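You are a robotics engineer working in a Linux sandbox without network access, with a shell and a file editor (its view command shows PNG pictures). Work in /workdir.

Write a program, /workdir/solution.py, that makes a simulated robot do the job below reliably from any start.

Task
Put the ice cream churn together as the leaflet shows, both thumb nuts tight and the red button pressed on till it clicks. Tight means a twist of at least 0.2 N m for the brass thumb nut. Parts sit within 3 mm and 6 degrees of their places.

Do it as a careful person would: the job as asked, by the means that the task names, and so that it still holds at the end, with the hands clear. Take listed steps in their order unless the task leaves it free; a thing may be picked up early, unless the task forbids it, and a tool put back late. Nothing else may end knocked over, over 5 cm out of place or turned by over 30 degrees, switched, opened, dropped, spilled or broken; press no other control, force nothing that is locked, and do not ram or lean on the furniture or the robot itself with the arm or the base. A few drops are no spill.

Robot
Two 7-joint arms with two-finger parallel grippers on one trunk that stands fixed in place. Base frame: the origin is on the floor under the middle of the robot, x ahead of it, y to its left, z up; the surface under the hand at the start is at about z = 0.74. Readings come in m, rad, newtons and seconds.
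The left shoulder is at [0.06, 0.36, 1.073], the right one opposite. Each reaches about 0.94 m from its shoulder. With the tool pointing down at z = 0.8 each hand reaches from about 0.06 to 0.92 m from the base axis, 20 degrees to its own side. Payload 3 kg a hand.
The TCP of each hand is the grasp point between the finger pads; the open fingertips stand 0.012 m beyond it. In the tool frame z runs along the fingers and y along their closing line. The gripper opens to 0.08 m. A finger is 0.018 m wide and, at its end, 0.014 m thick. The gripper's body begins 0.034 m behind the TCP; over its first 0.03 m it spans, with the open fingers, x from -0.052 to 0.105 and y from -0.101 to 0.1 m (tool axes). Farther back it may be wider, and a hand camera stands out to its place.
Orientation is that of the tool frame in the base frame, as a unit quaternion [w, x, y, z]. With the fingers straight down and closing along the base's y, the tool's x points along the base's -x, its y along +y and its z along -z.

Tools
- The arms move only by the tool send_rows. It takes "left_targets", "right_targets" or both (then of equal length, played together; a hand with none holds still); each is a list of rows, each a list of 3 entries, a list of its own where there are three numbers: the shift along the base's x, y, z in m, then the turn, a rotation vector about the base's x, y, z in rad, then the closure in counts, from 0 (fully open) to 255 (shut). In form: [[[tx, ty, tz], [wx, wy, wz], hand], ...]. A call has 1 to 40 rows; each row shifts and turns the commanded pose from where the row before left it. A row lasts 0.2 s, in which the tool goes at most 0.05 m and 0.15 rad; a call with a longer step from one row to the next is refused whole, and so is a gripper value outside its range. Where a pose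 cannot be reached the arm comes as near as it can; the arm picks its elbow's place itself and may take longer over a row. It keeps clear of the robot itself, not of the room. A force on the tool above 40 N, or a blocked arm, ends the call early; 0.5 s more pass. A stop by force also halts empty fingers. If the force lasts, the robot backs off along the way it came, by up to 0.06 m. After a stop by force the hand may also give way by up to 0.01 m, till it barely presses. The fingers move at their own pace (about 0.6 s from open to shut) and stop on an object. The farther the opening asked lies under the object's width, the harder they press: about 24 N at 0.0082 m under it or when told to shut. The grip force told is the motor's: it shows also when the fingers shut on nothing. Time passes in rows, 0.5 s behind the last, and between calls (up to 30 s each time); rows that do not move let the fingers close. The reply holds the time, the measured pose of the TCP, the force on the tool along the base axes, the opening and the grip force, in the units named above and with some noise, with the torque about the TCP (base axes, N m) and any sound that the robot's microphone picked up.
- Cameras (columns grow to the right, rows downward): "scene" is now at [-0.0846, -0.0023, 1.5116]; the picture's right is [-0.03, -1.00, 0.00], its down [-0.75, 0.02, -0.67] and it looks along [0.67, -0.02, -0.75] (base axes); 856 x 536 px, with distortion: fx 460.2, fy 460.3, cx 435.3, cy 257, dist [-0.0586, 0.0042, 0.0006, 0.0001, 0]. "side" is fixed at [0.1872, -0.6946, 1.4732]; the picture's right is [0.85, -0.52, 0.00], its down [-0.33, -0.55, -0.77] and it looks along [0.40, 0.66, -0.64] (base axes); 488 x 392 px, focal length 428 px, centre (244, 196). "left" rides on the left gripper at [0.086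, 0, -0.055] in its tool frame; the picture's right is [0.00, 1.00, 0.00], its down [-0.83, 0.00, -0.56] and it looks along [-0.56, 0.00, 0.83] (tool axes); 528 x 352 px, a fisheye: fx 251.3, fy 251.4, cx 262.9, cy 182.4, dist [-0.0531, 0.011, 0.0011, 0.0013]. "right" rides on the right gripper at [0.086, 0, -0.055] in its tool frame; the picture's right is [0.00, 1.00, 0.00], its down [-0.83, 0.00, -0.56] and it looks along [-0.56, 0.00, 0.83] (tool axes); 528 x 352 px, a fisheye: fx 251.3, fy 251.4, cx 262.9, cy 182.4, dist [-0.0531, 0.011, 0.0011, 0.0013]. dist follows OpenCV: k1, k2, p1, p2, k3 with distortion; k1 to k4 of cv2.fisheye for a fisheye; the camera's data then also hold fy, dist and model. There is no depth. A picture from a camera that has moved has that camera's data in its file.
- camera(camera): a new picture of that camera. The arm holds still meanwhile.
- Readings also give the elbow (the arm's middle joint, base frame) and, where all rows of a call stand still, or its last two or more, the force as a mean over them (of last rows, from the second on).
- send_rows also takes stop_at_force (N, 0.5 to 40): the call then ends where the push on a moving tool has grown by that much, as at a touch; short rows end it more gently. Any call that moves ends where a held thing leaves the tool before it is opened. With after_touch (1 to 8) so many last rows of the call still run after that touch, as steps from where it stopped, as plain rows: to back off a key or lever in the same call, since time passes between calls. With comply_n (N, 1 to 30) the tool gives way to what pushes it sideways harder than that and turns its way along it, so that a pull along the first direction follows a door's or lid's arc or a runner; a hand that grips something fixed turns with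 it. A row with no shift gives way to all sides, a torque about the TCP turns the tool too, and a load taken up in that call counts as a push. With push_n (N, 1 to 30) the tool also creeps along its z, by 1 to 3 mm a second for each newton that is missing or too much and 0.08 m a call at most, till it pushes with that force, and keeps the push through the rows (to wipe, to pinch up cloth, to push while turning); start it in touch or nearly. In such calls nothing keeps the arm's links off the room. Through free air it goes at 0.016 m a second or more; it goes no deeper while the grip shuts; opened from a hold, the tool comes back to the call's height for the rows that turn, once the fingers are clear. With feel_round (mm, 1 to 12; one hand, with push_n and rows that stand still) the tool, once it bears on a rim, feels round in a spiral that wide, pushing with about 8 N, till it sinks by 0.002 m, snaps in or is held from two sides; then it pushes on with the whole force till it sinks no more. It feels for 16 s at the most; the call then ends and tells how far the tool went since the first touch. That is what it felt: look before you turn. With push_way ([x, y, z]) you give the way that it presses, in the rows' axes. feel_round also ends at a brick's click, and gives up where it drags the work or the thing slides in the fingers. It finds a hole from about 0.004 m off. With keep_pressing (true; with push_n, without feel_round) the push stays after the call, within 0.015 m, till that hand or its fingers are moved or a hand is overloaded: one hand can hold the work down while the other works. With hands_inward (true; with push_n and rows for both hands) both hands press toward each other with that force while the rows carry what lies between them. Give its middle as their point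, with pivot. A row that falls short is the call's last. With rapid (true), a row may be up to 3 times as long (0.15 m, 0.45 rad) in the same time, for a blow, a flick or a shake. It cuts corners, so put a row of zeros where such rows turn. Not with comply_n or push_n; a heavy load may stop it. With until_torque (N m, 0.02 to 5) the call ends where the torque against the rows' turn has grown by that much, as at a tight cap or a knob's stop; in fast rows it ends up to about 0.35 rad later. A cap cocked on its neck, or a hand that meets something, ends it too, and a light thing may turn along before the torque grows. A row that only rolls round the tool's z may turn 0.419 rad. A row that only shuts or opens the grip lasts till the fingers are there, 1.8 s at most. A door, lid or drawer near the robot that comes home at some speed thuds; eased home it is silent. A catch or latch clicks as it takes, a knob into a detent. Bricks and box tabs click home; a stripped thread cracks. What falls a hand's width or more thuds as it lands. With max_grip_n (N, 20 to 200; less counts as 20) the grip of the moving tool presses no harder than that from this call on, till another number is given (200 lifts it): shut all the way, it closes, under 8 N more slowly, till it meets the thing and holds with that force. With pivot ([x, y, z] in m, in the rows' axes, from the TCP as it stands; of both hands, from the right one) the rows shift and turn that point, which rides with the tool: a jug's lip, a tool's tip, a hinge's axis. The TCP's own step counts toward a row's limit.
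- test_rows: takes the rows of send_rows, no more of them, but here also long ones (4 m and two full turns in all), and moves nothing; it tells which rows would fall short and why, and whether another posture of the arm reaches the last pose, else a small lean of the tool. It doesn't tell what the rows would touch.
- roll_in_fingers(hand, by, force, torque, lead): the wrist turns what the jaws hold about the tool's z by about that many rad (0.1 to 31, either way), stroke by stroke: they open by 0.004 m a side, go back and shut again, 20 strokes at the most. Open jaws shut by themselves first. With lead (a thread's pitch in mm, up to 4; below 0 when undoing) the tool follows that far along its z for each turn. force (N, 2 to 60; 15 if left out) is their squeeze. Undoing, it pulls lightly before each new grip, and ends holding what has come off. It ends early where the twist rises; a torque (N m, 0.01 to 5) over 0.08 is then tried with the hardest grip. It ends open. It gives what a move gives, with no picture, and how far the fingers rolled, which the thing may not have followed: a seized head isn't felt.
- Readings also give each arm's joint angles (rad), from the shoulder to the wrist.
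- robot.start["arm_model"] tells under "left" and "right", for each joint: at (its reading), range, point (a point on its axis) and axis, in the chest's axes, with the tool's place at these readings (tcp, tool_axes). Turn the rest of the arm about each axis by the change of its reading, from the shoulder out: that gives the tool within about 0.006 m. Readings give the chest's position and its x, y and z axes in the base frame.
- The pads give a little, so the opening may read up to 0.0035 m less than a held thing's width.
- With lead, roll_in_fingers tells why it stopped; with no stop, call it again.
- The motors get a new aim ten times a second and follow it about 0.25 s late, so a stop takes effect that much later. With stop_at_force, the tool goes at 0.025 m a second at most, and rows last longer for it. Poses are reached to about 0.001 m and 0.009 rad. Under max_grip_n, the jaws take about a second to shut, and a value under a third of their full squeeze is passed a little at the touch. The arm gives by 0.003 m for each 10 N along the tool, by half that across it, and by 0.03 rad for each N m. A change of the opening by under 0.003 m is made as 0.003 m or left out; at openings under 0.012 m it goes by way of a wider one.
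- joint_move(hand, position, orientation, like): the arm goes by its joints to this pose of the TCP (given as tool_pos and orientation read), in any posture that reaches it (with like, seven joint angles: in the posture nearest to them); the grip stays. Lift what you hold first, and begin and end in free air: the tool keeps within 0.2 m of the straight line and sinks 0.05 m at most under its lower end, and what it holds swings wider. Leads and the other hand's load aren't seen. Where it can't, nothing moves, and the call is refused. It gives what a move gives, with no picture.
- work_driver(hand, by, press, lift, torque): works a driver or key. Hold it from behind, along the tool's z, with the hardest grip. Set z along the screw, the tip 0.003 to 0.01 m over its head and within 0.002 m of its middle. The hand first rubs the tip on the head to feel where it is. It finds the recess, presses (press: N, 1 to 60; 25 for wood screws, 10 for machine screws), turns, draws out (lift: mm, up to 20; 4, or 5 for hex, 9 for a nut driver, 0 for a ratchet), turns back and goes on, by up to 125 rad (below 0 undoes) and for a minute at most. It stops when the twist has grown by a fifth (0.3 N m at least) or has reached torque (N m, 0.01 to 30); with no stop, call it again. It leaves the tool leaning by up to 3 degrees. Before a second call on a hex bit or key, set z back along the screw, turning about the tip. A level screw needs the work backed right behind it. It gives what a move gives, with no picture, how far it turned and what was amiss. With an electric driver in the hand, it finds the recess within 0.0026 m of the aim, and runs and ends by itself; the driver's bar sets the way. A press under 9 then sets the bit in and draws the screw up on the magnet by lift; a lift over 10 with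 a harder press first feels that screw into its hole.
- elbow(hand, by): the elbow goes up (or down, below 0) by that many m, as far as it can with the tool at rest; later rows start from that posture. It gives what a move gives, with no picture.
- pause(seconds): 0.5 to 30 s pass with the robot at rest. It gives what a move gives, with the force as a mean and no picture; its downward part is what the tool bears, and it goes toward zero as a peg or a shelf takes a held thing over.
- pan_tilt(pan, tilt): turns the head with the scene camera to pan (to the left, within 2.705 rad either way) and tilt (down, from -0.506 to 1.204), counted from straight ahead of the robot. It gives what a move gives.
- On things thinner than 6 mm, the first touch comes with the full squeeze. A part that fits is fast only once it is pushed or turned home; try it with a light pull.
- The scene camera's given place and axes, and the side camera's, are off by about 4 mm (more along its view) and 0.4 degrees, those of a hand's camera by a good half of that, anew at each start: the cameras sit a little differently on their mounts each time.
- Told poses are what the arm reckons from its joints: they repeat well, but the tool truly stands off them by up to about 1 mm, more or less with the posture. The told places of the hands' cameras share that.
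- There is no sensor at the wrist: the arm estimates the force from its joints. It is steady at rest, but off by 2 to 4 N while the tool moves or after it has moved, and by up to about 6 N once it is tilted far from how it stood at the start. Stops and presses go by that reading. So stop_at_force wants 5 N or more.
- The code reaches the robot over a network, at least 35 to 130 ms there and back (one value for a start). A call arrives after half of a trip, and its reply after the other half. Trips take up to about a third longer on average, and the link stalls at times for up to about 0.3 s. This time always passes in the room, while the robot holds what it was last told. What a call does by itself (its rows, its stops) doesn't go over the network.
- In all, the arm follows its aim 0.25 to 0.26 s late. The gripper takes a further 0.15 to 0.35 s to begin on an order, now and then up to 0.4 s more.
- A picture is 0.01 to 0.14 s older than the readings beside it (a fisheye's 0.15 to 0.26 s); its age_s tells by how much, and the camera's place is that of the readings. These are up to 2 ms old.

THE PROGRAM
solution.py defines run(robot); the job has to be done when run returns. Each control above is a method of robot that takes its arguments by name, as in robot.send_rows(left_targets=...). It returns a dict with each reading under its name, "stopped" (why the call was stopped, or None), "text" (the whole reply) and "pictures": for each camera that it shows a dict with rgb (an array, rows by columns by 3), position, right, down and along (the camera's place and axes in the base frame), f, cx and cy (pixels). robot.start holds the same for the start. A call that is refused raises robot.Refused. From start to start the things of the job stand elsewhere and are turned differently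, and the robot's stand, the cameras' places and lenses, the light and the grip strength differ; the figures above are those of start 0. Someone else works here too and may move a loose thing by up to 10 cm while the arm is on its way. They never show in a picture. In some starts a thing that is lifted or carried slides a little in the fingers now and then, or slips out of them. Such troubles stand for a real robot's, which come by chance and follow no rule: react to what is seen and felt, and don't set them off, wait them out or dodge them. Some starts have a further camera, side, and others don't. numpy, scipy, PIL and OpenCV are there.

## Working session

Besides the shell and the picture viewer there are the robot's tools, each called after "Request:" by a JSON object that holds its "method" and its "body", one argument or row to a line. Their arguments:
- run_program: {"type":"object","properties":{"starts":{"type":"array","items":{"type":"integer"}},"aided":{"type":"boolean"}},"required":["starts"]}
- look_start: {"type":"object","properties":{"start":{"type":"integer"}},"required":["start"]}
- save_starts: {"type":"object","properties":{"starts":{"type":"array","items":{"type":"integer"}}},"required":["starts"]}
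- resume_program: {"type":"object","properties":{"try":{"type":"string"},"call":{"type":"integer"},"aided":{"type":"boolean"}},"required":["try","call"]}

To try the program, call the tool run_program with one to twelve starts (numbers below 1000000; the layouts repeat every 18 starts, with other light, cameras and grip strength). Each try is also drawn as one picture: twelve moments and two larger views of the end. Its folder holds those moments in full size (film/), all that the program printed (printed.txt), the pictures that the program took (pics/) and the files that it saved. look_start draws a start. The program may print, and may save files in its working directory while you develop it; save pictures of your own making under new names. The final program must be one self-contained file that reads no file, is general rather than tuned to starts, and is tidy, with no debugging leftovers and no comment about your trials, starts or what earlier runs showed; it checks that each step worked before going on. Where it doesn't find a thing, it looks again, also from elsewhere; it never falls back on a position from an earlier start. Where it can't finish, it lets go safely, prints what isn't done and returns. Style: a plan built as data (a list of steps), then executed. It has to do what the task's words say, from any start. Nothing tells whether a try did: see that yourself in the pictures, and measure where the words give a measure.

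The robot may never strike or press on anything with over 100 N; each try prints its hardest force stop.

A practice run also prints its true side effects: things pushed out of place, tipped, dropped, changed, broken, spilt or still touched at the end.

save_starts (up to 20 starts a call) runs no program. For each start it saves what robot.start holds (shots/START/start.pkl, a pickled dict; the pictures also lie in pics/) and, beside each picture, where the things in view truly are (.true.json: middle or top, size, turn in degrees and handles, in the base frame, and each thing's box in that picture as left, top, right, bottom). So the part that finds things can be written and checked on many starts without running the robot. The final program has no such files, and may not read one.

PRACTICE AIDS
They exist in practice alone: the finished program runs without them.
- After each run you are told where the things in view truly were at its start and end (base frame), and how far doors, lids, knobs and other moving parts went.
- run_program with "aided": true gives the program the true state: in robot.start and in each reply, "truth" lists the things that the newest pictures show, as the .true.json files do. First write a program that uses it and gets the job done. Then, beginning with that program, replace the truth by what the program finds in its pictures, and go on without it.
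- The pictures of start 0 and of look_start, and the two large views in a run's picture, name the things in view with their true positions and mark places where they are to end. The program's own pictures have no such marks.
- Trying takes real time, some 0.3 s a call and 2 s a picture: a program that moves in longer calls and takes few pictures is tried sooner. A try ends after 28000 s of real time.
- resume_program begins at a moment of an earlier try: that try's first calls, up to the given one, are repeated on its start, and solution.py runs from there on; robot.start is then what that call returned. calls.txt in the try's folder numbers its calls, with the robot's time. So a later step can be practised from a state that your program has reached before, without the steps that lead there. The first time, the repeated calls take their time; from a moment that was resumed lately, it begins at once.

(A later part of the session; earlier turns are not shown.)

```bash
cd /workdir && wc -l src/*.py dev/*.py && cat dev/build.sh
```

```text
  170 src/a_geometry.py
   74 src/b_parts.py
   45 src/b_parts2.py
  226 src/c_vision.py
  187 src/d_arm.py
  275 src/e_bench.py
  151 src/f_job.py
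   44 dev/base.py
   17 dev/crop.py
   58 dev/debug.py
   16 dev/fake.py
   21 dev/hue.py
   73 dev/m_all.py
   17 dev/m_pail.py
   16 dev/mont.py
   17 dev/t_det.py
   16 dev/tile.py
   13 dev/tr.py
   81 dev/vis0.py
 1517 total
#!/bin/bash
# build.sh [debug [extra.py]]
cd /workdir; cat src/*.py > solution.py
[ -n "$1" ] && cat $2 dev/debug.py >> solution.py
python3 -c "import ast;ast.parse(open('/workdir/solution.py').read())"; wc -l solution.py
```

```bash
cd /workdir && cat src/a_geometry.py src/b_parts.py src/b_parts2.py
```

```text
"""Assembles the hand-crank ice cream churn in the order that its leaflet shows."""
import itertools
from dataclasses import dataclass, replace

import cv2
import numpy as np
from scipy.spatial import Delaunay, cKDTree
from scipy.spatial.transform import Rotation

MM = 0.001
TABLE_Z = 0.74
UP = np.array([0.0, 0.0, 1.0])
DOWN = np.diag([-1.0, 1.0, -1.0])  # the tool with its fingers straight down


# ---------------------------------------------------------------- poses

def pose(position=(0, 0, 0), rotation=np.eye(3)):
    frame = np.eye(4)
    frame[:3, :3], frame[:3, 3] = rotation, position
    return frame


def rot(x=0.0, y=0.0, z=0.0):
    return cv2.Rodrigues(np.array([x, y, z], float))[0]


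def rotvec(rotation):
    return Rotation.from_matrix(rotation[:3, :3]).as_rotvec()


def inv(frame):
    return pose(-frame[:3, :3].T @ frame[:3, 3], frame[:3, :3].T)


def apply(frame, points):
    return np.asarray(points) @ frame[:3, :3].T + frame[:3, 3]


def shifted(frame, shift):
    return pose(frame[:3, 3] + shift, frame[:3, :3])


def unit(vectors):
    return vectors / (np.linalg.norm(vectors, axis=-1, keepdims=True) + 1e-12)


def wrap(angle, period=2 * np.pi):
    return (angle + period / 2) % period - period / 2


def yaw_of(frame):
    return np.arctan2(frame[1, 0], frame[0, 0])


def tilt_of(frame):
    return np.arccos(np.clip(frame[2, 2], -1, 1))


# ---------------------------------------------------------------- solid models

NOTHING, RED, BLUE, BRASS, WOOD, LINING, BLACK, WHITE, STEEL, SHINY, HOLE, UNKNOWN = range(12)


def ring(radius, x=0.0, sides=24):
    """A polygon that follows a circle as closely as it can."""
    angles = (np.arange(sides) + 0.5) * 2 * np.pi / sides
    radius = radius * (1 + (np.pi / sides) ** 2 / 3)
    return np.column_stack([x + radius * np.cos(angles), radius * np.sin(angles)])


def rect(x0, x1, y0, y1):
    return np.array([[x1, y0], [x1, y1], [x0, y1], [x0, y0]], float)


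def oblong(x0, radius0, x1, radius1):
    near, far = ring(radius0, x0, 16), ring(radius1, x1, 16)
    return np.vstack([far[:4], near[4:12], far[12:]])


class Loft:
    """A convex block between two level outlines, given in mm."""

    def __init__(self, colour, z0, z1, low, high=None, top=None):
        n = len(low)
        high = low if high is None else high
        low, high = (np.column_stack([p, np.full(n, z)]) * MM for p, z in ((low, z0), (high, z1)))
        normals = np.vstack([unit(np.cross(np.roll(low, -1, 0) - low, high - low)), -UP, UP])
        self.planes = np.column_stack([normals, -np.sum(normals * np.vstack([low, low[0], high[0]]), 1)])
        self.colours = np.array([colour] * (n + 1) + [top or colour])
        self.corners = np.vstack([low, high])
        self.starts = np.vstack([low, high, low])
        self.ends = np.vstack([np.roll(low, -1, 0), np.roll(high, -1, 0), high])
        side = np.arange(n)
        self.faces = np.column_stack([np.tile(side, 3), np.r_[[n] * n, [n + 1] * n, np.roll(side, 1)]])

    def wall(self, spacing):
        """Points spread over the sides."""
        def spread(a, b):
            return np.linspace(a, b, 2 + int(np.linalg.norm(b - a, axis=-1).max() / spacing))

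        n = len(self.corners) // 2
        columns = np.vstack([spread(self.starts[[k, n + k]], self.ends[[k, n + k]])[:-1] for k in range(n)])
        return spread(columns[:, 0], columns[:, 1]).reshape(-1, 3)

    def span(self, origin, rays):
        """Where rays enter and leave the block, and the colour at each end."""
        slope = rays @ self.planes[:, :3].T.astype(np.float32) + np.float32(1e-12)
        reach = -(self.planes @ np.append(origin, 1)).astype(np.float32) / slope
        entries, exits = np.where(slope < 0, reach, -np.inf), np.where(slope < 0, np.inf, reach)
        first, last, each = entries.argmax(1), exits.argmin(1), np.arange(len(rays))
        return entries[each, first], exits[each, last], self.colours[first], self.colours[last]


class Shape:
    """A rigid thing made of lofts; a pair of lofts is a block and its bore."""

    def __init__(self, *solids, spacing=1.5 * MM):
        self.solids = [s if isinstance(s, tuple) else (s, None) for s in solids]
        lofts = [(loft, loft is bore) for block, bore in self.solids for loft in (block, bore) if loft]
        self.starts = np.vstack([loft.starts for loft, _ in lofts])
        self.ends = np.vstack([loft.ends for loft, _ in lofts])
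        self.sides = np.vstack([loft.planes[loft.faces] for loft, _ in lofts])
        self.hollow = np.concatenate([[is_bore] * len(loft.starts) for loft, is_bore in lofts])
        self.sharp = np.sum(self.sides[:, 0, :3] * self.sides[:, 1, :3], 1) < 0.6
        lengths = np.linalg.norm(self.ends - self.starts, axis=1)
        along = np.arange(spacing / 2, lengths.sum(), spacing)
        self.edge = np.searchsorted(np.cumsum(lengths), along)
        self.share = 1 - ((np.cumsum(lengths)[self.edge] - along) / lengths[self.edge])[:, None]
        self.points = self.starts[self.edge] + self.share * (self.ends - self.starts)[self.edge]
        self.tangents = unit(self.ends - self.starts)[self.edge]
        self.corners = np.vstack([block.corners for block, _ in self.solids])
        self.cloud = np.vstack([loft.corners if is_bore else loft.wall(max(4 * spacing, 5 * MM))
                                for loft, is_bore in lofts])
        self.centre = (self.corners.min(0) + self.corners.max(0)) / 2
        self.radius = np.linalg.norm(self.corners - self.centre, axis=1).max()

    def cast(self, origin, rays):
        depth, colour = np.full(len(rays), np.inf), np.full(len(rays), NOTHING)
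        rays = rays.astype(np.float32)
        for block, bore in self.solids:
            near, far, shade, _ = block.span(origin, rays)
            if bore:
                start, end, _, lining = bore.span(origin, rays)
                inside = (start < near + 1e-5) & (near < end)
                near, shade = np.where(inside, end, near), np.where(inside, lining, shade)
            hit = (near > 0) & (near < far - 1e-5) & (near < depth)
            depth[hit], colour[hit] = near[hit], shade[hit]
        return depth, colour

    def edges_from(self, eye):
        """Indices of the points that lie on an outline or a crease as seen from the eye."""
        facing = self.sides @ np.append(eye, 1) > 0
        outer = (facing[:, 0] != facing[:, 1]) | (self.sharp & facing[:, 0])
        return np.flatnonzero(np.where(self.hollow, self.sharp, outer)[self.edge])


def cast(bodies, origin, rays):
    """Depth and colour of the first of the (shape, pose) bodies that each ray meets."""
    depth, colour = np.full(len(rays), np.inf), np.full(len(rays), NOTHING)
    for shape, frame in bodies:
        towards = apply(frame, shape.centre) - origin
        near = np.flatnonzero(towards @ towards - (rays @ towards) ** 2 < shape.radius ** 2)
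        if len(near):
            found, shade = shape.cast(apply(inv(frame), origin), rays[near] @ frame[:3, :3])
            first = found < depth[near]
            depth[near[first]], colour[near[first]] = found[first], shade[first]
    return depth, colour


# ---------------------------------------------------------------- the churn and its surroundings (mm)

def tube(colour, z0, z1, radius, bore, sides=24, top=None):
    return Loft(colour, z0, z1, ring(radius, 0, sides), top=top), Loft(HOLE, z0, z1, ring(bore, 0, sides))


def pail_shape():
    solids = [(Loft(WOOD, 0, 125.2, ring(70.3, 0, 40), ring(81.9, 0, 40)),
               Loft(LINING, 12, 125.2, ring(62.5, 0, 40), ring(73, 0, 40))),
              (Loft(LINING, 12, 23.8, ring(50.5, 0, 32), top=SHINY), Loft(LINING, 12, 23.8, ring(45.8, 0, 32)))]
    for side in (1, -1):
        stud = ring(3, side * 94, 12)
        solids += [Loft(RED, 115, 124.8, rect(*sorted((side * 79, side * 106)), -12.7, 12.7)),
                   Loft(STEEL, 124.8, 148, stud), Loft(STEEL, 148, 150, stud, ring(1.5, side * 94, 12))]
    return Shape(*solids)


def paddle_shape():
    pin = ring(3.1, 0, 12)
    solids = [Loft(WHITE, 0, 133, ring(6.1, 0, 12)), Loft(WHITE, 133, 153.5, rect(-4, 4, -4, 4)),
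              Loft(WHITE, 153.5, 161.5, pin), Loft(WHITE, 161.5, 163, pin, ring(1.8, 0, 12))]
    for z0, z1, start, end in ((0, 8, -38.4, 38.4), (60.5, 68, -38.4, 38.4), (8, 60.5, 31.4, 38.4),
                               (8, 60.5, -38.4, -31.4), (30.5, 37.5, -22, 22)):
        solids += [Loft(WHITE, z0, z1, rect(start, end, -2, 2)), Loft(WHITE, z0, z1, rect(-2, 2, start, end))]
    return Shape(*solids)


def bridge_shape():
    arms = [(Loft(RED, 0, 7.9, oblong(x0, 12, x1, 12)), Loft(HOLE, 0, 7.9, ring(3.2, hole, 12)))
            for x0, x1, hole in ((20, 94, 94), (-94, -20, -94))]
    hub = Loft(RED, 7.9, 25.6, ring(22.3), ring(20.2)), Loft(HOLE, 7.9, 25.6, ring(6.7))
    return Shape(*arms, tube(RED, 0, 7.9, 27.5, 6.7), hub)


def crank_shape():
    square = rect(-4.3, 4.3, -4.3, 4.3)
    return Shape((Loft(BLACK, 0, 15.8, ring(12.6)), Loft(HOLE, 0, 15.8, square)),
                 (Loft(BLACK, 0, 6.3, oblong(0, 12.5, 60, 8.7)), Loft(HOLE, 0, 6.3, square)),
                 Loft(WOOD, 6.3, 30, ring(6.3, 60, 16), ring(10, 60, 16)),
                 Loft(WOOD, 30, 42, ring(10, 60, 16), ring(9.5, 60, 16)), spacing=MM)


def nut_shape():
    angles = np.arange(8) * np.pi / 4
    lobes = 13.3 * np.column_stack([np.cos(angles), np.sin(angles)])
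    return Shape(tube(BRASS, 0, 5.5, 7, 2.9, 12),
                 (Loft(BRASS, 5.5, 15.4, lobes), Loft(HOLE, 5.5, 15.4, ring(2.9, 0, 12))), spacing=0.7 * MM)


def finger_shape(side):
    def section(half_width, inner, outer):
        return rect(-half_width, half_width, *sorted((side * inner, side * outer)))

    plate, root = section(8.75, 9.83, 15.05), section(10.5, 17.4, 27.08)
    return Shape(Loft(BLACK, -4.48, 10, section(8.75, 0.45, 9.83)), Loft(WHITE, -3.81, 10, plate),
                 Loft(WHITE, -24, -3.81, root, plate), Loft(UNKNOWN, -34, -22, section(11, 5, 28)), spacing=0.7 * MM)


PAIL = pail_shape()
CAN = Shape((Loft(STEEL, 0, 88.2, ring(42.5, 0, 32), ring(42.8, 0, 32), top=SHINY),
             Loft(STEEL, 2, 88.2, ring(40.7, 0, 32))))
PADDLE = paddle_shape()
LID = Shape(tube(BLUE, 0, 6.5, 39.5, 6.5, 32), tube(BLUE, 6.5, 10.6, 44.8, 6.5, 32), tube(BLUE, 10.6, 27.6, 13.7, 6.5))
BRIDGE = bridge_shape()
NUT = nut_shape()
CRANK = crank_shape()
BUTTON = Shape((Loft(RED, 0, 13.3, ring(9.6), ring(9.8)), Loft(HOLE, 0, 10, ring(3.2, 0, 12))),
               Loft(RED, 13.3, 15.4, ring(9.8), ring(6.5)), spacing=0.7 * MM)
LEAFLET = Shape(Loft(WHITE, 0, 265, rect(-210, 210, -96, 96), rect(-210, 210, -2, 2)), spacing=4 * MM)
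CARTON = Shape(Loft(BLUE, 0, 180, rect(-60, 60, -35, 35)), spacing=3 * MM)
FINGERS = {side: finger_shape(side) for side in (1, -1)}
PALM = Shape(Loft(UNKNOWN, -105, -33, rect(-21, 21, -102, 102)), spacing=0.05)


@dataclass
class Kind:
    shape: Shape
    colour: int
    period: float         # the turn after which it looks the same; 0 if it is round
    sure: float           # share of its edges that a picture has to show
    width: float = 0      # where the fingers take it (mm)
    holds: tuple = ()     # the points between the pads (mm)
    standoff: float = 0   # of the TCP from such a point (mm)
    spins: tuple = tuple(range(0, 360, 15))  # turns of the hand about its axis (degrees)
    falls: tuple = ()     # the ways it can lie, as turns about z, then y, then x (degrees)

    def rests(self, fallen):
        """Poses in which it rests on the table, each with the turn after which it looks the same."""
        rests = []
        for angles in ((0, 0, 0), *(self.falls if fallen else ())):
            frame = pose(rotation=Rotation.from_euler("zyx", angles, degrees=True).as_matrix())
            frame[2, 3] = TABLE_Z - apply(frame, self.shape.corners)[:, 2].min()
            rests.append((frame, self.period if abs(frame[2, 2]) > 0.999 else 2 * np.pi))
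        return rests

    def grasps(self, pitches=(0,)):
        """Poses of the tool in the thing's frame; it pitches about the fingers' closing line."""
        return [pose(rotation=rot(z=spin)) @ pose(np.array(hold) * MM, rot(y=pitch) @ DOWN)
                @ pose(-UP * (self.standoff + 2.5 * abs(np.sin(2 * pitch))) * MM)
                for pitch in np.radians(pitches) for hold in self.holds for spin in np.radians(self.spins)]


KINDS = {
    "leaflet": Kind(LEAFLET, WHITE, np.pi, 0.45),
    "carton": Kind(CARTON, BLUE, np.pi, 0.35),
    "pail": Kind(PAIL, WOOD, np.pi, 0.5, 9, ((0, 77, 116), (0, -77, 116)), 3),
    "can": Kind(CAN, STEEL, 0, 0.65, 3.6, ((0, 41.7, 84), (0, -41.7, 84)), 8, falls=((0, 0, 90), (0, 0, 180))),
    "paddle": Kind(PADDLE, WHITE, np.pi / 2, 0.55, 8, ((0, 0, 143.5),), 3, (0, 90, 180, 270), ((45, 0, 90),)),
    "lid": Kind(LID, BLUE, 0, 0.6, 27.5, ((0, 0, 19),), 7, falls=((0, 0, 180), (0, 0, 151))),
    "bridge": Kind(BRIDGE, RED, np.pi, 0.6, 43.5, ((0, 0, 17),), 6,
                   falls=((0, 0, 180), (0, 12, 180), (0, 0, 108))),
    "nut": Kind(NUT, BRASS, np.pi / 4, 0.7, 25, ((0, 0, 10.5),), 6, tuple(np.arange(8) * 45 + 22.5),
                ((0, 0, 180), (22.5, 0, 90))),
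    "crank": Kind(CRANK, BLACK, 2 * np.pi, 0.68, 25, ((0, 0, 8),), 6.5, (0, 180),
                  ((4, 0, 90), (-4, 0, -90), (0, 25, 180))),
    "button": Kind(BUTTON, RED, 0, 0.7, 19.5, ((0, 0, 8),), 7, falls=((0, 0, 180), (0, 0, 90))),
}
```

```bash
cd /workdir && cat src/c_vision.py src/d_arm.py
```

```text
# ---------------------------------------------------------------- seeing

HUES = np.radians([[2, 12], [-143, 18], [45, 9], [27, 9]]).astype(np.float32)  # middle and width
LOOKS = np.zeros((12, 5))  # for each colour: red, blue, brass, wood, lightness
LOOKS[[RED, BLUE, BRASS, WOOD, LINING], [0, 1, 2, 3, 3]] = 1
LOOKS[[HOLE, BLACK, LINING, SHINY, WHITE], 4] = -2, -1, -0.1, 0.6, 1


def tints(rgb):
    """How red, blue, brassy and wooden each pixel is, from 0 to 1."""
    a, b = rgb[..., 0] - (rgb[..., 1] + rgb[..., 2]) / 2, (rgb[..., 1] - rgb[..., 2]) * 0.866
    vivid = np.clip((np.hypot(a, b) / (rgb.mean(-1) + 10) - 0.1) / 0.25, 0, 1)
    return vivid[..., None] * np.exp(-((np.arctan2(b, a)[..., None] - HUES[:, 0]) / HUES[:, 1]) ** 4)


class View:
    """A picture, the pose of its camera and the bodies that always stand in front of it."""

    def __init__(self, picture, correction=np.eye(4)):
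        left, _, right = np.linalg.svd(np.column_stack([picture[k] for k in ("right", "down", "along")]))
        self.told = pose(picture["position"], left @ right)
        self.frame = self.told @ correction
        self.focal = np.array([picture["f"], picture.get("fy", picture["f"])])
        self.middle = np.array([picture["cx"], picture["cy"]]) - 0.5
        self.fisheye = picture.get("model") == "fisheye"
        self.lens = np.append(np.array(picture.get("dist", [0, 0]))[3 if self.fisheye else 1::-1], 1)
        self.size = np.array(picture["rgb"].shape[1::-1])
        self.screens = []
        rgb = cv2.GaussianBlur(np.asarray(picture["rgb"], np.float32), (0, 0), 0.6)
        sample = rgb[::6, ::6].reshape(-1, 3)
        sample = sample[(sample.min(1) > 0.7 * sample.max(1) + 4) & (sample.max(1) < 240)]
        self.rgb = rgb / np.median(sample / sample.mean(1, keepdims=True), 0) if len(sample) else rgb

    @property
    def eye(self):
        return self.frame[:3, 3]

    def project(self, points):
        local = apply(inv(self.frame), points)
        off = np.hypot(local[..., 0], local[..., 1]) + 1e-12
        angle = np.arctan2(off, local[..., 2])
        radius = angle if self.fisheye else np.tan(np.minimum(angle, 1.1))
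        scale = radius * np.polyval(self.lens, radius ** 2) / off
        return local[..., :2] * scale[..., None] * self.focal + self.middle

    def on_level(self, pixels, height):
        """Where the rays through these pixels meet a level plane."""
        flat = (np.asarray(pixels, float) - self.middle) / self.focal
        radius = bent = np.linalg.norm(flat, axis=-1, keepdims=True)
        for _ in range(6):
            radius = bent / np.polyval(self.lens, radius ** 2)
        angle = radius if self.fisheye else np.arctan(radius)
        rays = np.concatenate([unit(flat) * np.sin(angle), np.cos(angle)], -1) @ self.frame[:3, :3].T
        return self.eye + rays * (height - self.eye[2]) / np.minimum(rays[..., 2:], -0.01)

    def shows(self, pixels):
        inside = np.all((pixels > 4) & (pixels < self.size - 5), axis=-1)
        if self.fisheye:
            inside &= np.linalg.norm(pixels - self.size / 2, axis=-1) < self.size[0] / 2 - 10
        return inside

    def maps(self, grain):
        """Tints, lightness against the surroundings and edge direction, at a coarser grain."""
        rgb = cv2.resize(self.rgb, None, fx=1 / grain, fy=1 / grain, interpolation=cv2.INTER_AREA)
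        grey = rgb.mean(2) + 6
        around = cv2.resize(cv2.medianBlur(np.minimum(grey[::4, ::4], 255).astype(np.uint8), 17), grey.shape[::-1])
        dx, dy = (cv2.Sobel(rgb, cv2.CV_32F, *way) / (8 * grey[..., None]) for way in ((1, 0), (0, 1)))
        xx, yy, xy = (cv2.GaussianBlur((p * q).sum(2), (0, 0), 0.8) for p, q in ((dx, dx), (dy, dy), (dx, dy)))
        energy = xx + yy + 0.002
        return np.stack([*np.moveaxis(tints(rgb), 2, 0), np.tanh(np.log(grey / around) / 0.35),
                         (xx - yy) / energy, 2 * xy / energy])


@dataclass
class Outline:
    """The visible edges of a shape in a picture."""
    points: np.ndarray    # in the shape's frame
    pixels: np.ndarray
    normals: np.ndarray
    contrast: np.ndarray  # the expected change of LOOKS along the normal
    seen: float           # share of the shape's outline that nothing else hides


def outline(view, shape, frame, others=(), most=700):
    index = shape.edges_from(apply(inv(frame), view.eye))
    size = shape.radius * view.focal[0] / np.linalg.norm(frame[:3, 3] - view.eye)
    index = index[np.linspace(0, len(index) - 1, int(min(most, len(index), 30 + 8 * size))).astype(int)]
    points, tangents = apply(frame, shape.points[index]), shape.tangents[index] @ frame[:3, :3].T
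    distance, rays = np.linalg.norm(points - view.eye, axis=1), unit(points - view.eye)
    across = np.cross(tangents, rays)
    aside = unit(across) * 1.2 / view.focal[0]
    fan = np.vstack([rays, unit(rays + aside), unit(rays - aside)])
    depth, colour = (a.reshape(3, -1) for a in cast([(shape, frame)], view.eye, fan))
    own = (depth[0] > distance - 0.4 * MM) & (colour[1] != colour[2]) & (np.linalg.norm(across, axis=1) > 0.3)
    other_depth, other_colour = (a.reshape(3, -1) for a in cast([*others, *view.screens], view.eye, fan))
    colour = np.where(other_depth < depth, np.where(colour == HOLE, UNKNOWN, other_colour), colour)
    pixels, ahead, beside = view.project(np.stack([points, points + 0.1 * MM * tangents, points + 0.1 * aside]))
    normals = unit(ahead - pixels) @ [[0, 1], [-1, 0]]
    normals *= np.sign(np.sum(normals * (beside - pixels), 1))[:, None]
    keep = own & (other_depth[0] > distance - 0.4 * MM) & view.shows(pixels)
    keep &= (colour[1] != colour[2]) & (colour[1:].max(0) < UNKNOWN)
    contrast = np.clip(LOOKS[colour[1]] - LOOKS[colour[2]], -1, 1)
    return Outline(shape.points[index][keep], pixels[keep], normals[keep], contrast[keep],
                   keep.sum() / max(own.sum(), 1))


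def match(view, edges, reach):
    """For each edge point: the offset along its normal to the likeliest edge in the picture, and its weight."""
    steps = np.arange(-reach - 2, reach + 2.1, 0.5)
    grid = edges.pixels[:, None] + edges.normals[:, None] * steps[:, None]
    along = (edges.normals @ [[0, 1], [-1, 0]])[:, None]
    strip = sum(cv2.remap(view.rgb, (grid + k * along).astype(np.float32), None, cv2.INTER_CUBIC)
                for k in (-1, 0, 1)).clip(0) / 3
    slope = np.linalg.norm(strip[:, 2:] - strip[:, :-2], axis=2)
    before, peak, after = slope[:, 2:-4], slope[:, 3:-3], slope[:, 4:-2]
    looks = np.dstack([tints(strip), np.log(strip.mean(2) + 6)])
    change = looks[:, 8:] - looks[:, :-8]
    change[..., 4] = np.tanh(change[..., 4] / 0.25)
    expected = np.abs(edges.contrast).sum(1, keepdims=True)
    agreement = np.einsum("nsc,nc->ns", change, edges.contrast) / np.maximum(expected, 0.1)
    agreement = np.where(expected < 0.3, 0.7, np.clip(1.6 * agreement, 0, 1))
    steps = steps[4:-4]
    merit = (peak > before) * (peak >= after) * np.sqrt(peak) * agreement * np.exp(-(steps / reach) ** 2)
    best = np.arange(len(merit)), merit.argmax(1)
    bend = np.minimum(before[best] - 2 * peak[best] + after[best], -1e-6)
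    weight = (merit[best] > 0) * agreement[best] * np.clip((peak[best] - 2) / 8, 0, 1)
    return np.where(weight > 0, steps[best[1]] + 0.25 * (before[best] - after[best]) / bend, 0), weight


def align(terms, frames_at, slack, reaches):
    """Finds the numbers x for which the (view, shape, others) terms, posed by frames_at(x), match their pictures.

    slack is how far each number is expected to lie from zero. Also gives the share of edges that were found."""
    x, prior = np.zeros(len(slack)), 1 / np.asarray(slack) ** 2
    for reach in reaches:
        frames, nudged = frames_at(x), [frames_at(x + 1e-5 * e) for e in np.eye(len(x))]
        rows = []
        for k, (view, shape, others) in enumerate(terms):
            edges = outline(view, shape, frames[k], others)
            if len(edges.points):
                moved = view.project(np.stack([apply(f[k], edges.points) for f in nudged])) - edges.pixels
                rows.append(np.column_stack([*match(view, edges, reach), np.sum(moved * edges.normals, 2).T / 1e-5]))
        if sum(map(len, rows)) < 12:
            return x, 0.0
        rows = np.vstack(rows)
        offset, weight, jacobian, step = rows[:, 0], rows[:, 1], rows[:, 2:], np.zeros(len(x))
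        for spread in np.geomspace(reach, max(reach / 4, 0.4), 6):
            weighted = jacobian.T * weight / (1 + ((offset - jacobian @ step) / spread) ** 2)
            step = np.linalg.solve(weighted @ jacobian + np.diag(prior), weighted @ offset - prior * x)
        x = x + step
    return x, float(np.mean((weight > 0.15) & (np.abs(offset - jacobian @ step) < 1)))


def slack_of(mm, degrees):
    return np.r_[np.array(mm) * MM, np.radians(degrees)]


STANDING = slack_of((20, 20, 0.5), (0.1, 0.1, 20))
LYING = slack_of((20, 20, 3), (15, 15, 20))


def nudge(x):
    return pose(x[:3], rot(*x[3:6]))


def fit(views, shape, frame, others=(), slack=STANDING, axes=None, reaches=(6, 4, 2.5, 1.5)):
    """Refines a pose, which may shift and turn by about slack in the given axes. Gives it with its quality."""
    axes = pose(frame[:3, 3]) if axes is None else axes
    local = inv(axes) @ frame
    x, quality = align([(view, shape, others) for view in views],
                       lambda x: [axes @ nudge(x) @ local] * len(views), slack, reaches)
    return axes @ nudge(x) @ local, quality


def slide_template(maps, edges, grain, window):
    """The best shift of an outline within a window of the maps, in pixels, and its score."""
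    expected = np.abs(edges.contrast).sum(1, keepdims=True)
    weights = edges.contrast / np.maximum(expected, 1)
    nx, ny = edges.normals.T
    score = np.zeros((2 * window + 1,) * 2, np.float32)
    for first, side, table in ((0, 1.5, weights), (0, -1.5, -weights), (5, 0, np.c_[nx * nx - ny * ny, 2 * nx * ny])):
        corners = np.rint((edges.pixels + 0.5) / grain - 0.5 + side * edges.normals).astype(int) + 2
        for point, channel in zip(*np.nonzero(np.abs(table) > 0.15)):
            u, v = corners[point]
            score += table[point, channel] * maps[first + channel, v:v + len(score), u:u + len(score)]
    v, u = np.unravel_index(score.argmax(), score.shape)
    return (np.array([u, v]) - window) * grain, score.max() / (2 * len(nx))


def detect(view, kind, rests, others, allowed, distance):
    """Poses at which a thing of this kind seems to rest in the picture, as (quality, pose), the best first."""
    shape = kind.shape
    scale = view.focal[0] / distance
    grain = max(1.0, shape.radius * scale / 40)
    window = int(view.focal[0] / grain / 16) + 1
    maps = view.maps(grain)
    presence = cv2.blur(np.tensordot(LOOKS[kind.colour], maps[:5], 1), (3, 3)) + (kind.colour == STEEL)
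    presence = cv2.dilate(presence, np.ones((2 * window + 5,) * 2))
    maps = np.pad(maps, ((0, 0), (window + 2, window + 4), (window + 2, window + 4)))
    cells = np.argwhere(presence[window::2 * window, window::2 * window] > 0.5)[:, ::-1]
    cells = (2 * cells + 1) * window * grain
    trials = []
    for rest, period in rests:
        anchor = apply(rest, shape.points.mean(0))
        spread = np.linalg.norm((apply(rest, shape.corners) - anchor)[:, :2], axis=1).max()
        turns = max(1, int(period * max(spread * scale / grain / 5, 3)))
        for cell, spot in zip(cells, view.on_level(cells, anchor[2])):
            if not allowed(spot, 1.5 * window * grain / scale):
                continue
            found = []
            for yaw in np.arange(turns) * period / turns:
                frame = pose(spot, rot(z=yaw)) @ shifted(rest, -anchor)
                edges = outline(view, shape, frame, most=160)
                if len(edges.points) > 12 and edges.seen > 0.4:
                    shift, score = slide_template(maps, edges, grain, window)
                    found.append((score, shifted(frame, view.on_level(cell + shift, anchor[2]) - spot)))
            trials += sorted(found, key=lambda trial: -trial[0])[:2]
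    trials = (frame for _, frame in sorted(trials, key=lambda trial: -trial[0])
              if allowed(frame[:3, 3], 0) and outline(view, shape, frame, others, most=160).seen > 0.5)
    results = []
    for frame in itertools.islice(trials, 4 + 2 * len(rests)):
        frame, quality = fit([view], shape, frame, others, reaches=np.array([4 * grain, 2 * grain, 2, 1.5]))
        results.append((quality, frame))
    return sorted(results, key=lambda result: -result[0])


# ---------------------------------------------------------------- the arms

class Mishap(Exception):
    """Something did not go as planned; the step may be tried again."""


FULLY_OPEN = 0.08
CAMERA_MOUNT = pose((0.086, 0, -0.055), rot(y=-0.5959) @ rot(z=np.pi / 2))
UPPER_ARM, FOREARM, WRIST_BACK, WRIST_ASIDE = 0.3266, 0.3928, 0.207, 0.088
ROLL_MIDDLE, ROLL_SPAN = 0.785, 2.7
HAND_BOXES = MM * np.array([  # x, y and z limits in the tool's frame
    [-21, 21, -103, 103, -65, -33], [-30, 30, -104, 104, -150, -65], [-53, -20, -18, 18, -77, -39],
    [73, 107, -14, 14, -80, -45], [25, 85, -7, 7, -96, -62], [-45, 45, -45, 45, -290, -105]])
FINGER_BOXES = MM * np.array([  # y counted from the pad's face
    [-7, 7, 0, 15, 8, 12], [-9, 9, 0, 15, -6, 8], [-10, 10, 9, 19, -12, -4], [-10, 10, 9, 23, -20, -12],
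    [-11, 11, 4, 26, -33, -20]])
FOREARM_BOX = MM * np.array([[-60, 390, -120, 120, -62, 62]])
FAR = 0.03  # larger clearances are all alike


def box_clearance(boxes, frame, points):
    local = apply(inv(frame), points)
    local = local[np.all((local > boxes[:, ::2].min(0) - FAR) & (local < boxes[:, 1::2].max(0) + FAR), axis=1)]
    outside = np.maximum(np.maximum(boxes[:, None, ::2] - local, local - boxes[:, None, 1::2]), 0)
    return np.sqrt(np.einsum("bnk,bnk->bn", outside, outside).min(initial=FAR ** 2))


def hand_boxes(opening):
    finger = FINGER_BOXES + np.array([0, 0, 1, 1, 0, 0]) * opening / 2
    return np.vstack([HAND_BOXES, finger, finger[:, [0, 1, 3, 2, 4, 5]] * [1, 1, -1, -1, 1, 1]])


def hand_over_table(tool, opening):
    heights = hand_boxes(opening).reshape(-1, 3, 2) * tool[2, :3, None]
    return tool[2, 3] + heights.min(2).sum(1).min() - TABLE_Z


class Arm:
    def __init__(self, robot, name):
        self.robot, self.name = robot, name
        self.side = 1 if name == "left" else -1
        self.shoulder = np.add(robot.start["chest position"], robot.start["arm_model"][name]["point"][0])
        self.home = pose(self.shoulder + (0.3, 0.33 * self.side, 0.1), rot(z=0.3 * self.side) @ DOWN)
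        self.reply = robot.start
        self.aim = self.tool
        self.closure = 0
        self.correction = None  # of the camera on its mount
        self.thing = None       # what the fingers hold
        self.hold = None        # its pose in the tool's frame

    def read(self, key):
        return self.reply[f"{self.name}_{key}"]

    @property
    def tool(self):
        return pose(self.read("tool_pos"), Rotation.from_quat(np.roll(self.read("orientation"), -1)).as_matrix())

    def heard(self, sound):
        return any(line.startswith("heard") and sound in line for line in self.reply["text"].splitlines())

    # -- what the arm can reach

    def lean_and_yaw(self, tool):
        """The tool's lean from straight down, its yaw as the wrist can take it, and how far the wrist is wound."""
        axis = np.cross(-UP, tool[:3, 2])
        lean = unit(axis) * np.arctan2(np.linalg.norm(axis), -tool[2, 2])
        away = tool[:3, 3] - self.shoulder
        middle = np.arctan2(away[1], away[0]) - self.side * ROLL_MIDDLE
        wound = wrap(yaw_of(rot(*lean).T @ tool[:3, :3] @ DOWN) - middle)
        return lean, middle + wound, wound

    def forearm(self, tool):
        """The forearm's frame at the wrist with the elbow up, and how much farther the arm could stretch."""
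        back = tool[:3, 3] - WRIST_BACK * tool[:3, 2]
        home = self.shoulder - back
        wrist = back + WRIST_ASIDE * unit(home - (home @ tool[:3, 2]) * tool[:3, 2])
        span, inward = np.linalg.norm(self.shoulder - wrist), unit(self.shoulder - wrist)
        aside = unit(np.cross(UP, inward))
        bend = np.arccos(np.clip((span ** 2 + FOREARM ** 2 - UPPER_ARM ** 2) / (2 * span * FOREARM), -1, 1))
        axes = np.column_stack([inward, aside, np.cross(inward, aside)]) @ rot(y=-bend)
        return pose(wrist, axes), UPPER_ARM + FOREARM - span

    def strain(self, tool):
        """How awkward a pose is for the arm; infinite out of its reach."""
        lean, _, wound = self.lean_and_yaw(tool)
        spare = self.forearm(tool)[1]
        if not 0.008 < spare < 0.48 or abs(wound) > ROLL_SPAN or np.linalg.norm(lean) > 1.1:
            return np.inf
        return 0.004 / spare + 0.3 * (wound / ROLL_SPAN) ** 4 + 2 * np.linalg.norm(lean)

    def clearance(self, tool, opening, points):
        return min(box_clearance(hand_boxes(opening), tool, points),
                   box_clearance(FOREARM_BOX, self.forearm(tool)[0], points))

    def between(self, start, goal, shift, turn):
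        """Poses from start to goal in steps no longer than shift and turn."""
        ends = [np.r_[frame[:3, 3], np.append(*self.lean_and_yaw(frame)[:2])] for frame in (start, goal)]
        change = ends[1] - ends[0]
        count = max(np.linalg.norm(change[:3]) / shift, (np.linalg.norm(change[3:6]) + abs(change[6])) / turn)
        return [pose(x[:3], rot(*x[3:6]) @ rot(z=x[6]) @ DOWN) for x in np.linspace(*ends, int(count) + 2)[1:]]

    def rows_through(self, poses, shift, turn=0.14):
        path = [self.aim]
        for goal in poses:
            path += self.between(path[-1], goal, shift, turn)
        return [[(b[:3, 3] - a[:3, 3]).tolist(), rotvec(b[:3, :3] @ a[:3, :3].T).tolist(), self.closure]
                for a, b in zip(path, path[1:])]

    def can_follow(self, poses):
        try:
            reply = self.robot.test_rows(**{f"{self.name}_targets": self.rows_through(poses, 0.5, 1.0)})
        except self.robot.Refused:
            return False
        return not any("fall short" in key for key in reply)

    # -- moving

    def send(self, rows, **options):
        """Plays the rows and tells why they were stopped, if they were."""
        for first in range(0, len(rows), 40):
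            self.reply = self.robot.send_rows(**{f"{self.name}_targets": rows[first:first + 40]}, **options)
            if self.reply["stopped"]:
                break
        stopped, self.aim = self.reply["stopped"], self.tool
        if self.thing and self.closure == 255 and ("left the tool" in (stopped or "") or not self.grips()):
            thing, self.thing = self.thing, None
            thing.fell_at(self.tool @ self.hold)
            raise Mishap(f"the {thing.name} slipped out of the fingers")
        return stopped

    def follow(self, poses, shift=0.04, **options):
        stopped = self.send(self.rows_through(poses, shift), **options)
        miss = np.linalg.norm(self.tool[:3, 3] - poses[-1][:3, 3])
        if not options and (stopped or miss > 0.008):
            raise Mishap(f"the {self.name} arm did not get there ({stopped or 'out of reach'})")
        if not stopped and miss < 1.5 * MM:
            self.aim = poses[-1]
        return stopped

    def rise(self, height, shift=0.02):
        self.follow([shifted(self.aim, height * UP)], shift)

    def settle(self, goal):
        """Comes to a pose exactly. Each correction rides on a small hop, since the joints stick on short ways."""
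        self.follow([goal], 0.01)
        for _ in range(3):
            shift, turn = goal[:3, 3] - self.tool[:3, 3], rotvec(goal[:3, :3] @ self.tool[:3, :3].T)
            if np.linalg.norm(shift[:2]) < 0.25 * MM and abs(shift[2]) < 0.6 * MM and np.linalg.norm(turn) < 0.004:
                break
            self.send([[(shift + 2.5 * MM * UP).tolist(), turn.tolist(), self.closure], *self.still(1),
                       [[0, 0, -2.5 * MM], [0, 0, 0], self.closure]])
        self.aim = goal

    def still(self, count):
        return [[[0, 0, 0], [0, 0, 0], self.closure]] * count

    def open(self, opening):
        closure, aim = int(round(255 * (1 - min(opening / FULLY_OPEN, 1)))), self.aim
        if closure != self.closure:
            self.closure = closure
            self.send(self.still(1))
            self.aim = self.aim if self.reply["stopped"] else aim

    def grips(self):
        return abs(self.read("opening") - self.thing.kind.width * MM) < 3 * MM and self.read("grip_force") > 5

    # -- looking

    def look(self):
        view = View(self.robot.camera(camera=self.name)["pictures"][self.name])
        tool = view.told @ inv(CAMERA_MOUNT)
        fingers = [(shape, tool @ pose((0, side * self.read("opening") / 2, 0))) for side, shape in FINGERS.items()]
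        if self.correction is None:
            self.correction = self.calibrate(view, fingers)
        view.frame, view.screens = view.told @ self.correction, [*fingers, (PALM, tool)]
        return view

    @staticmethod
    def calibrate(view, fingers):
        """How the camera sits on its mount, from where it sees the fingers."""
        def frames_at(x):
            return [view.told @ inv(nudge(x)) @ inv(view.told) @ frame for _, frame in fingers]

        slack = slack_of((2, 2, 3), (0.1, 0.2, 0.2))
        return nudge(align([(view, shape, ()) for shape, _ in fingers], frames_at, slack, (12, 8, 4, 2, 1.5))[0])
```

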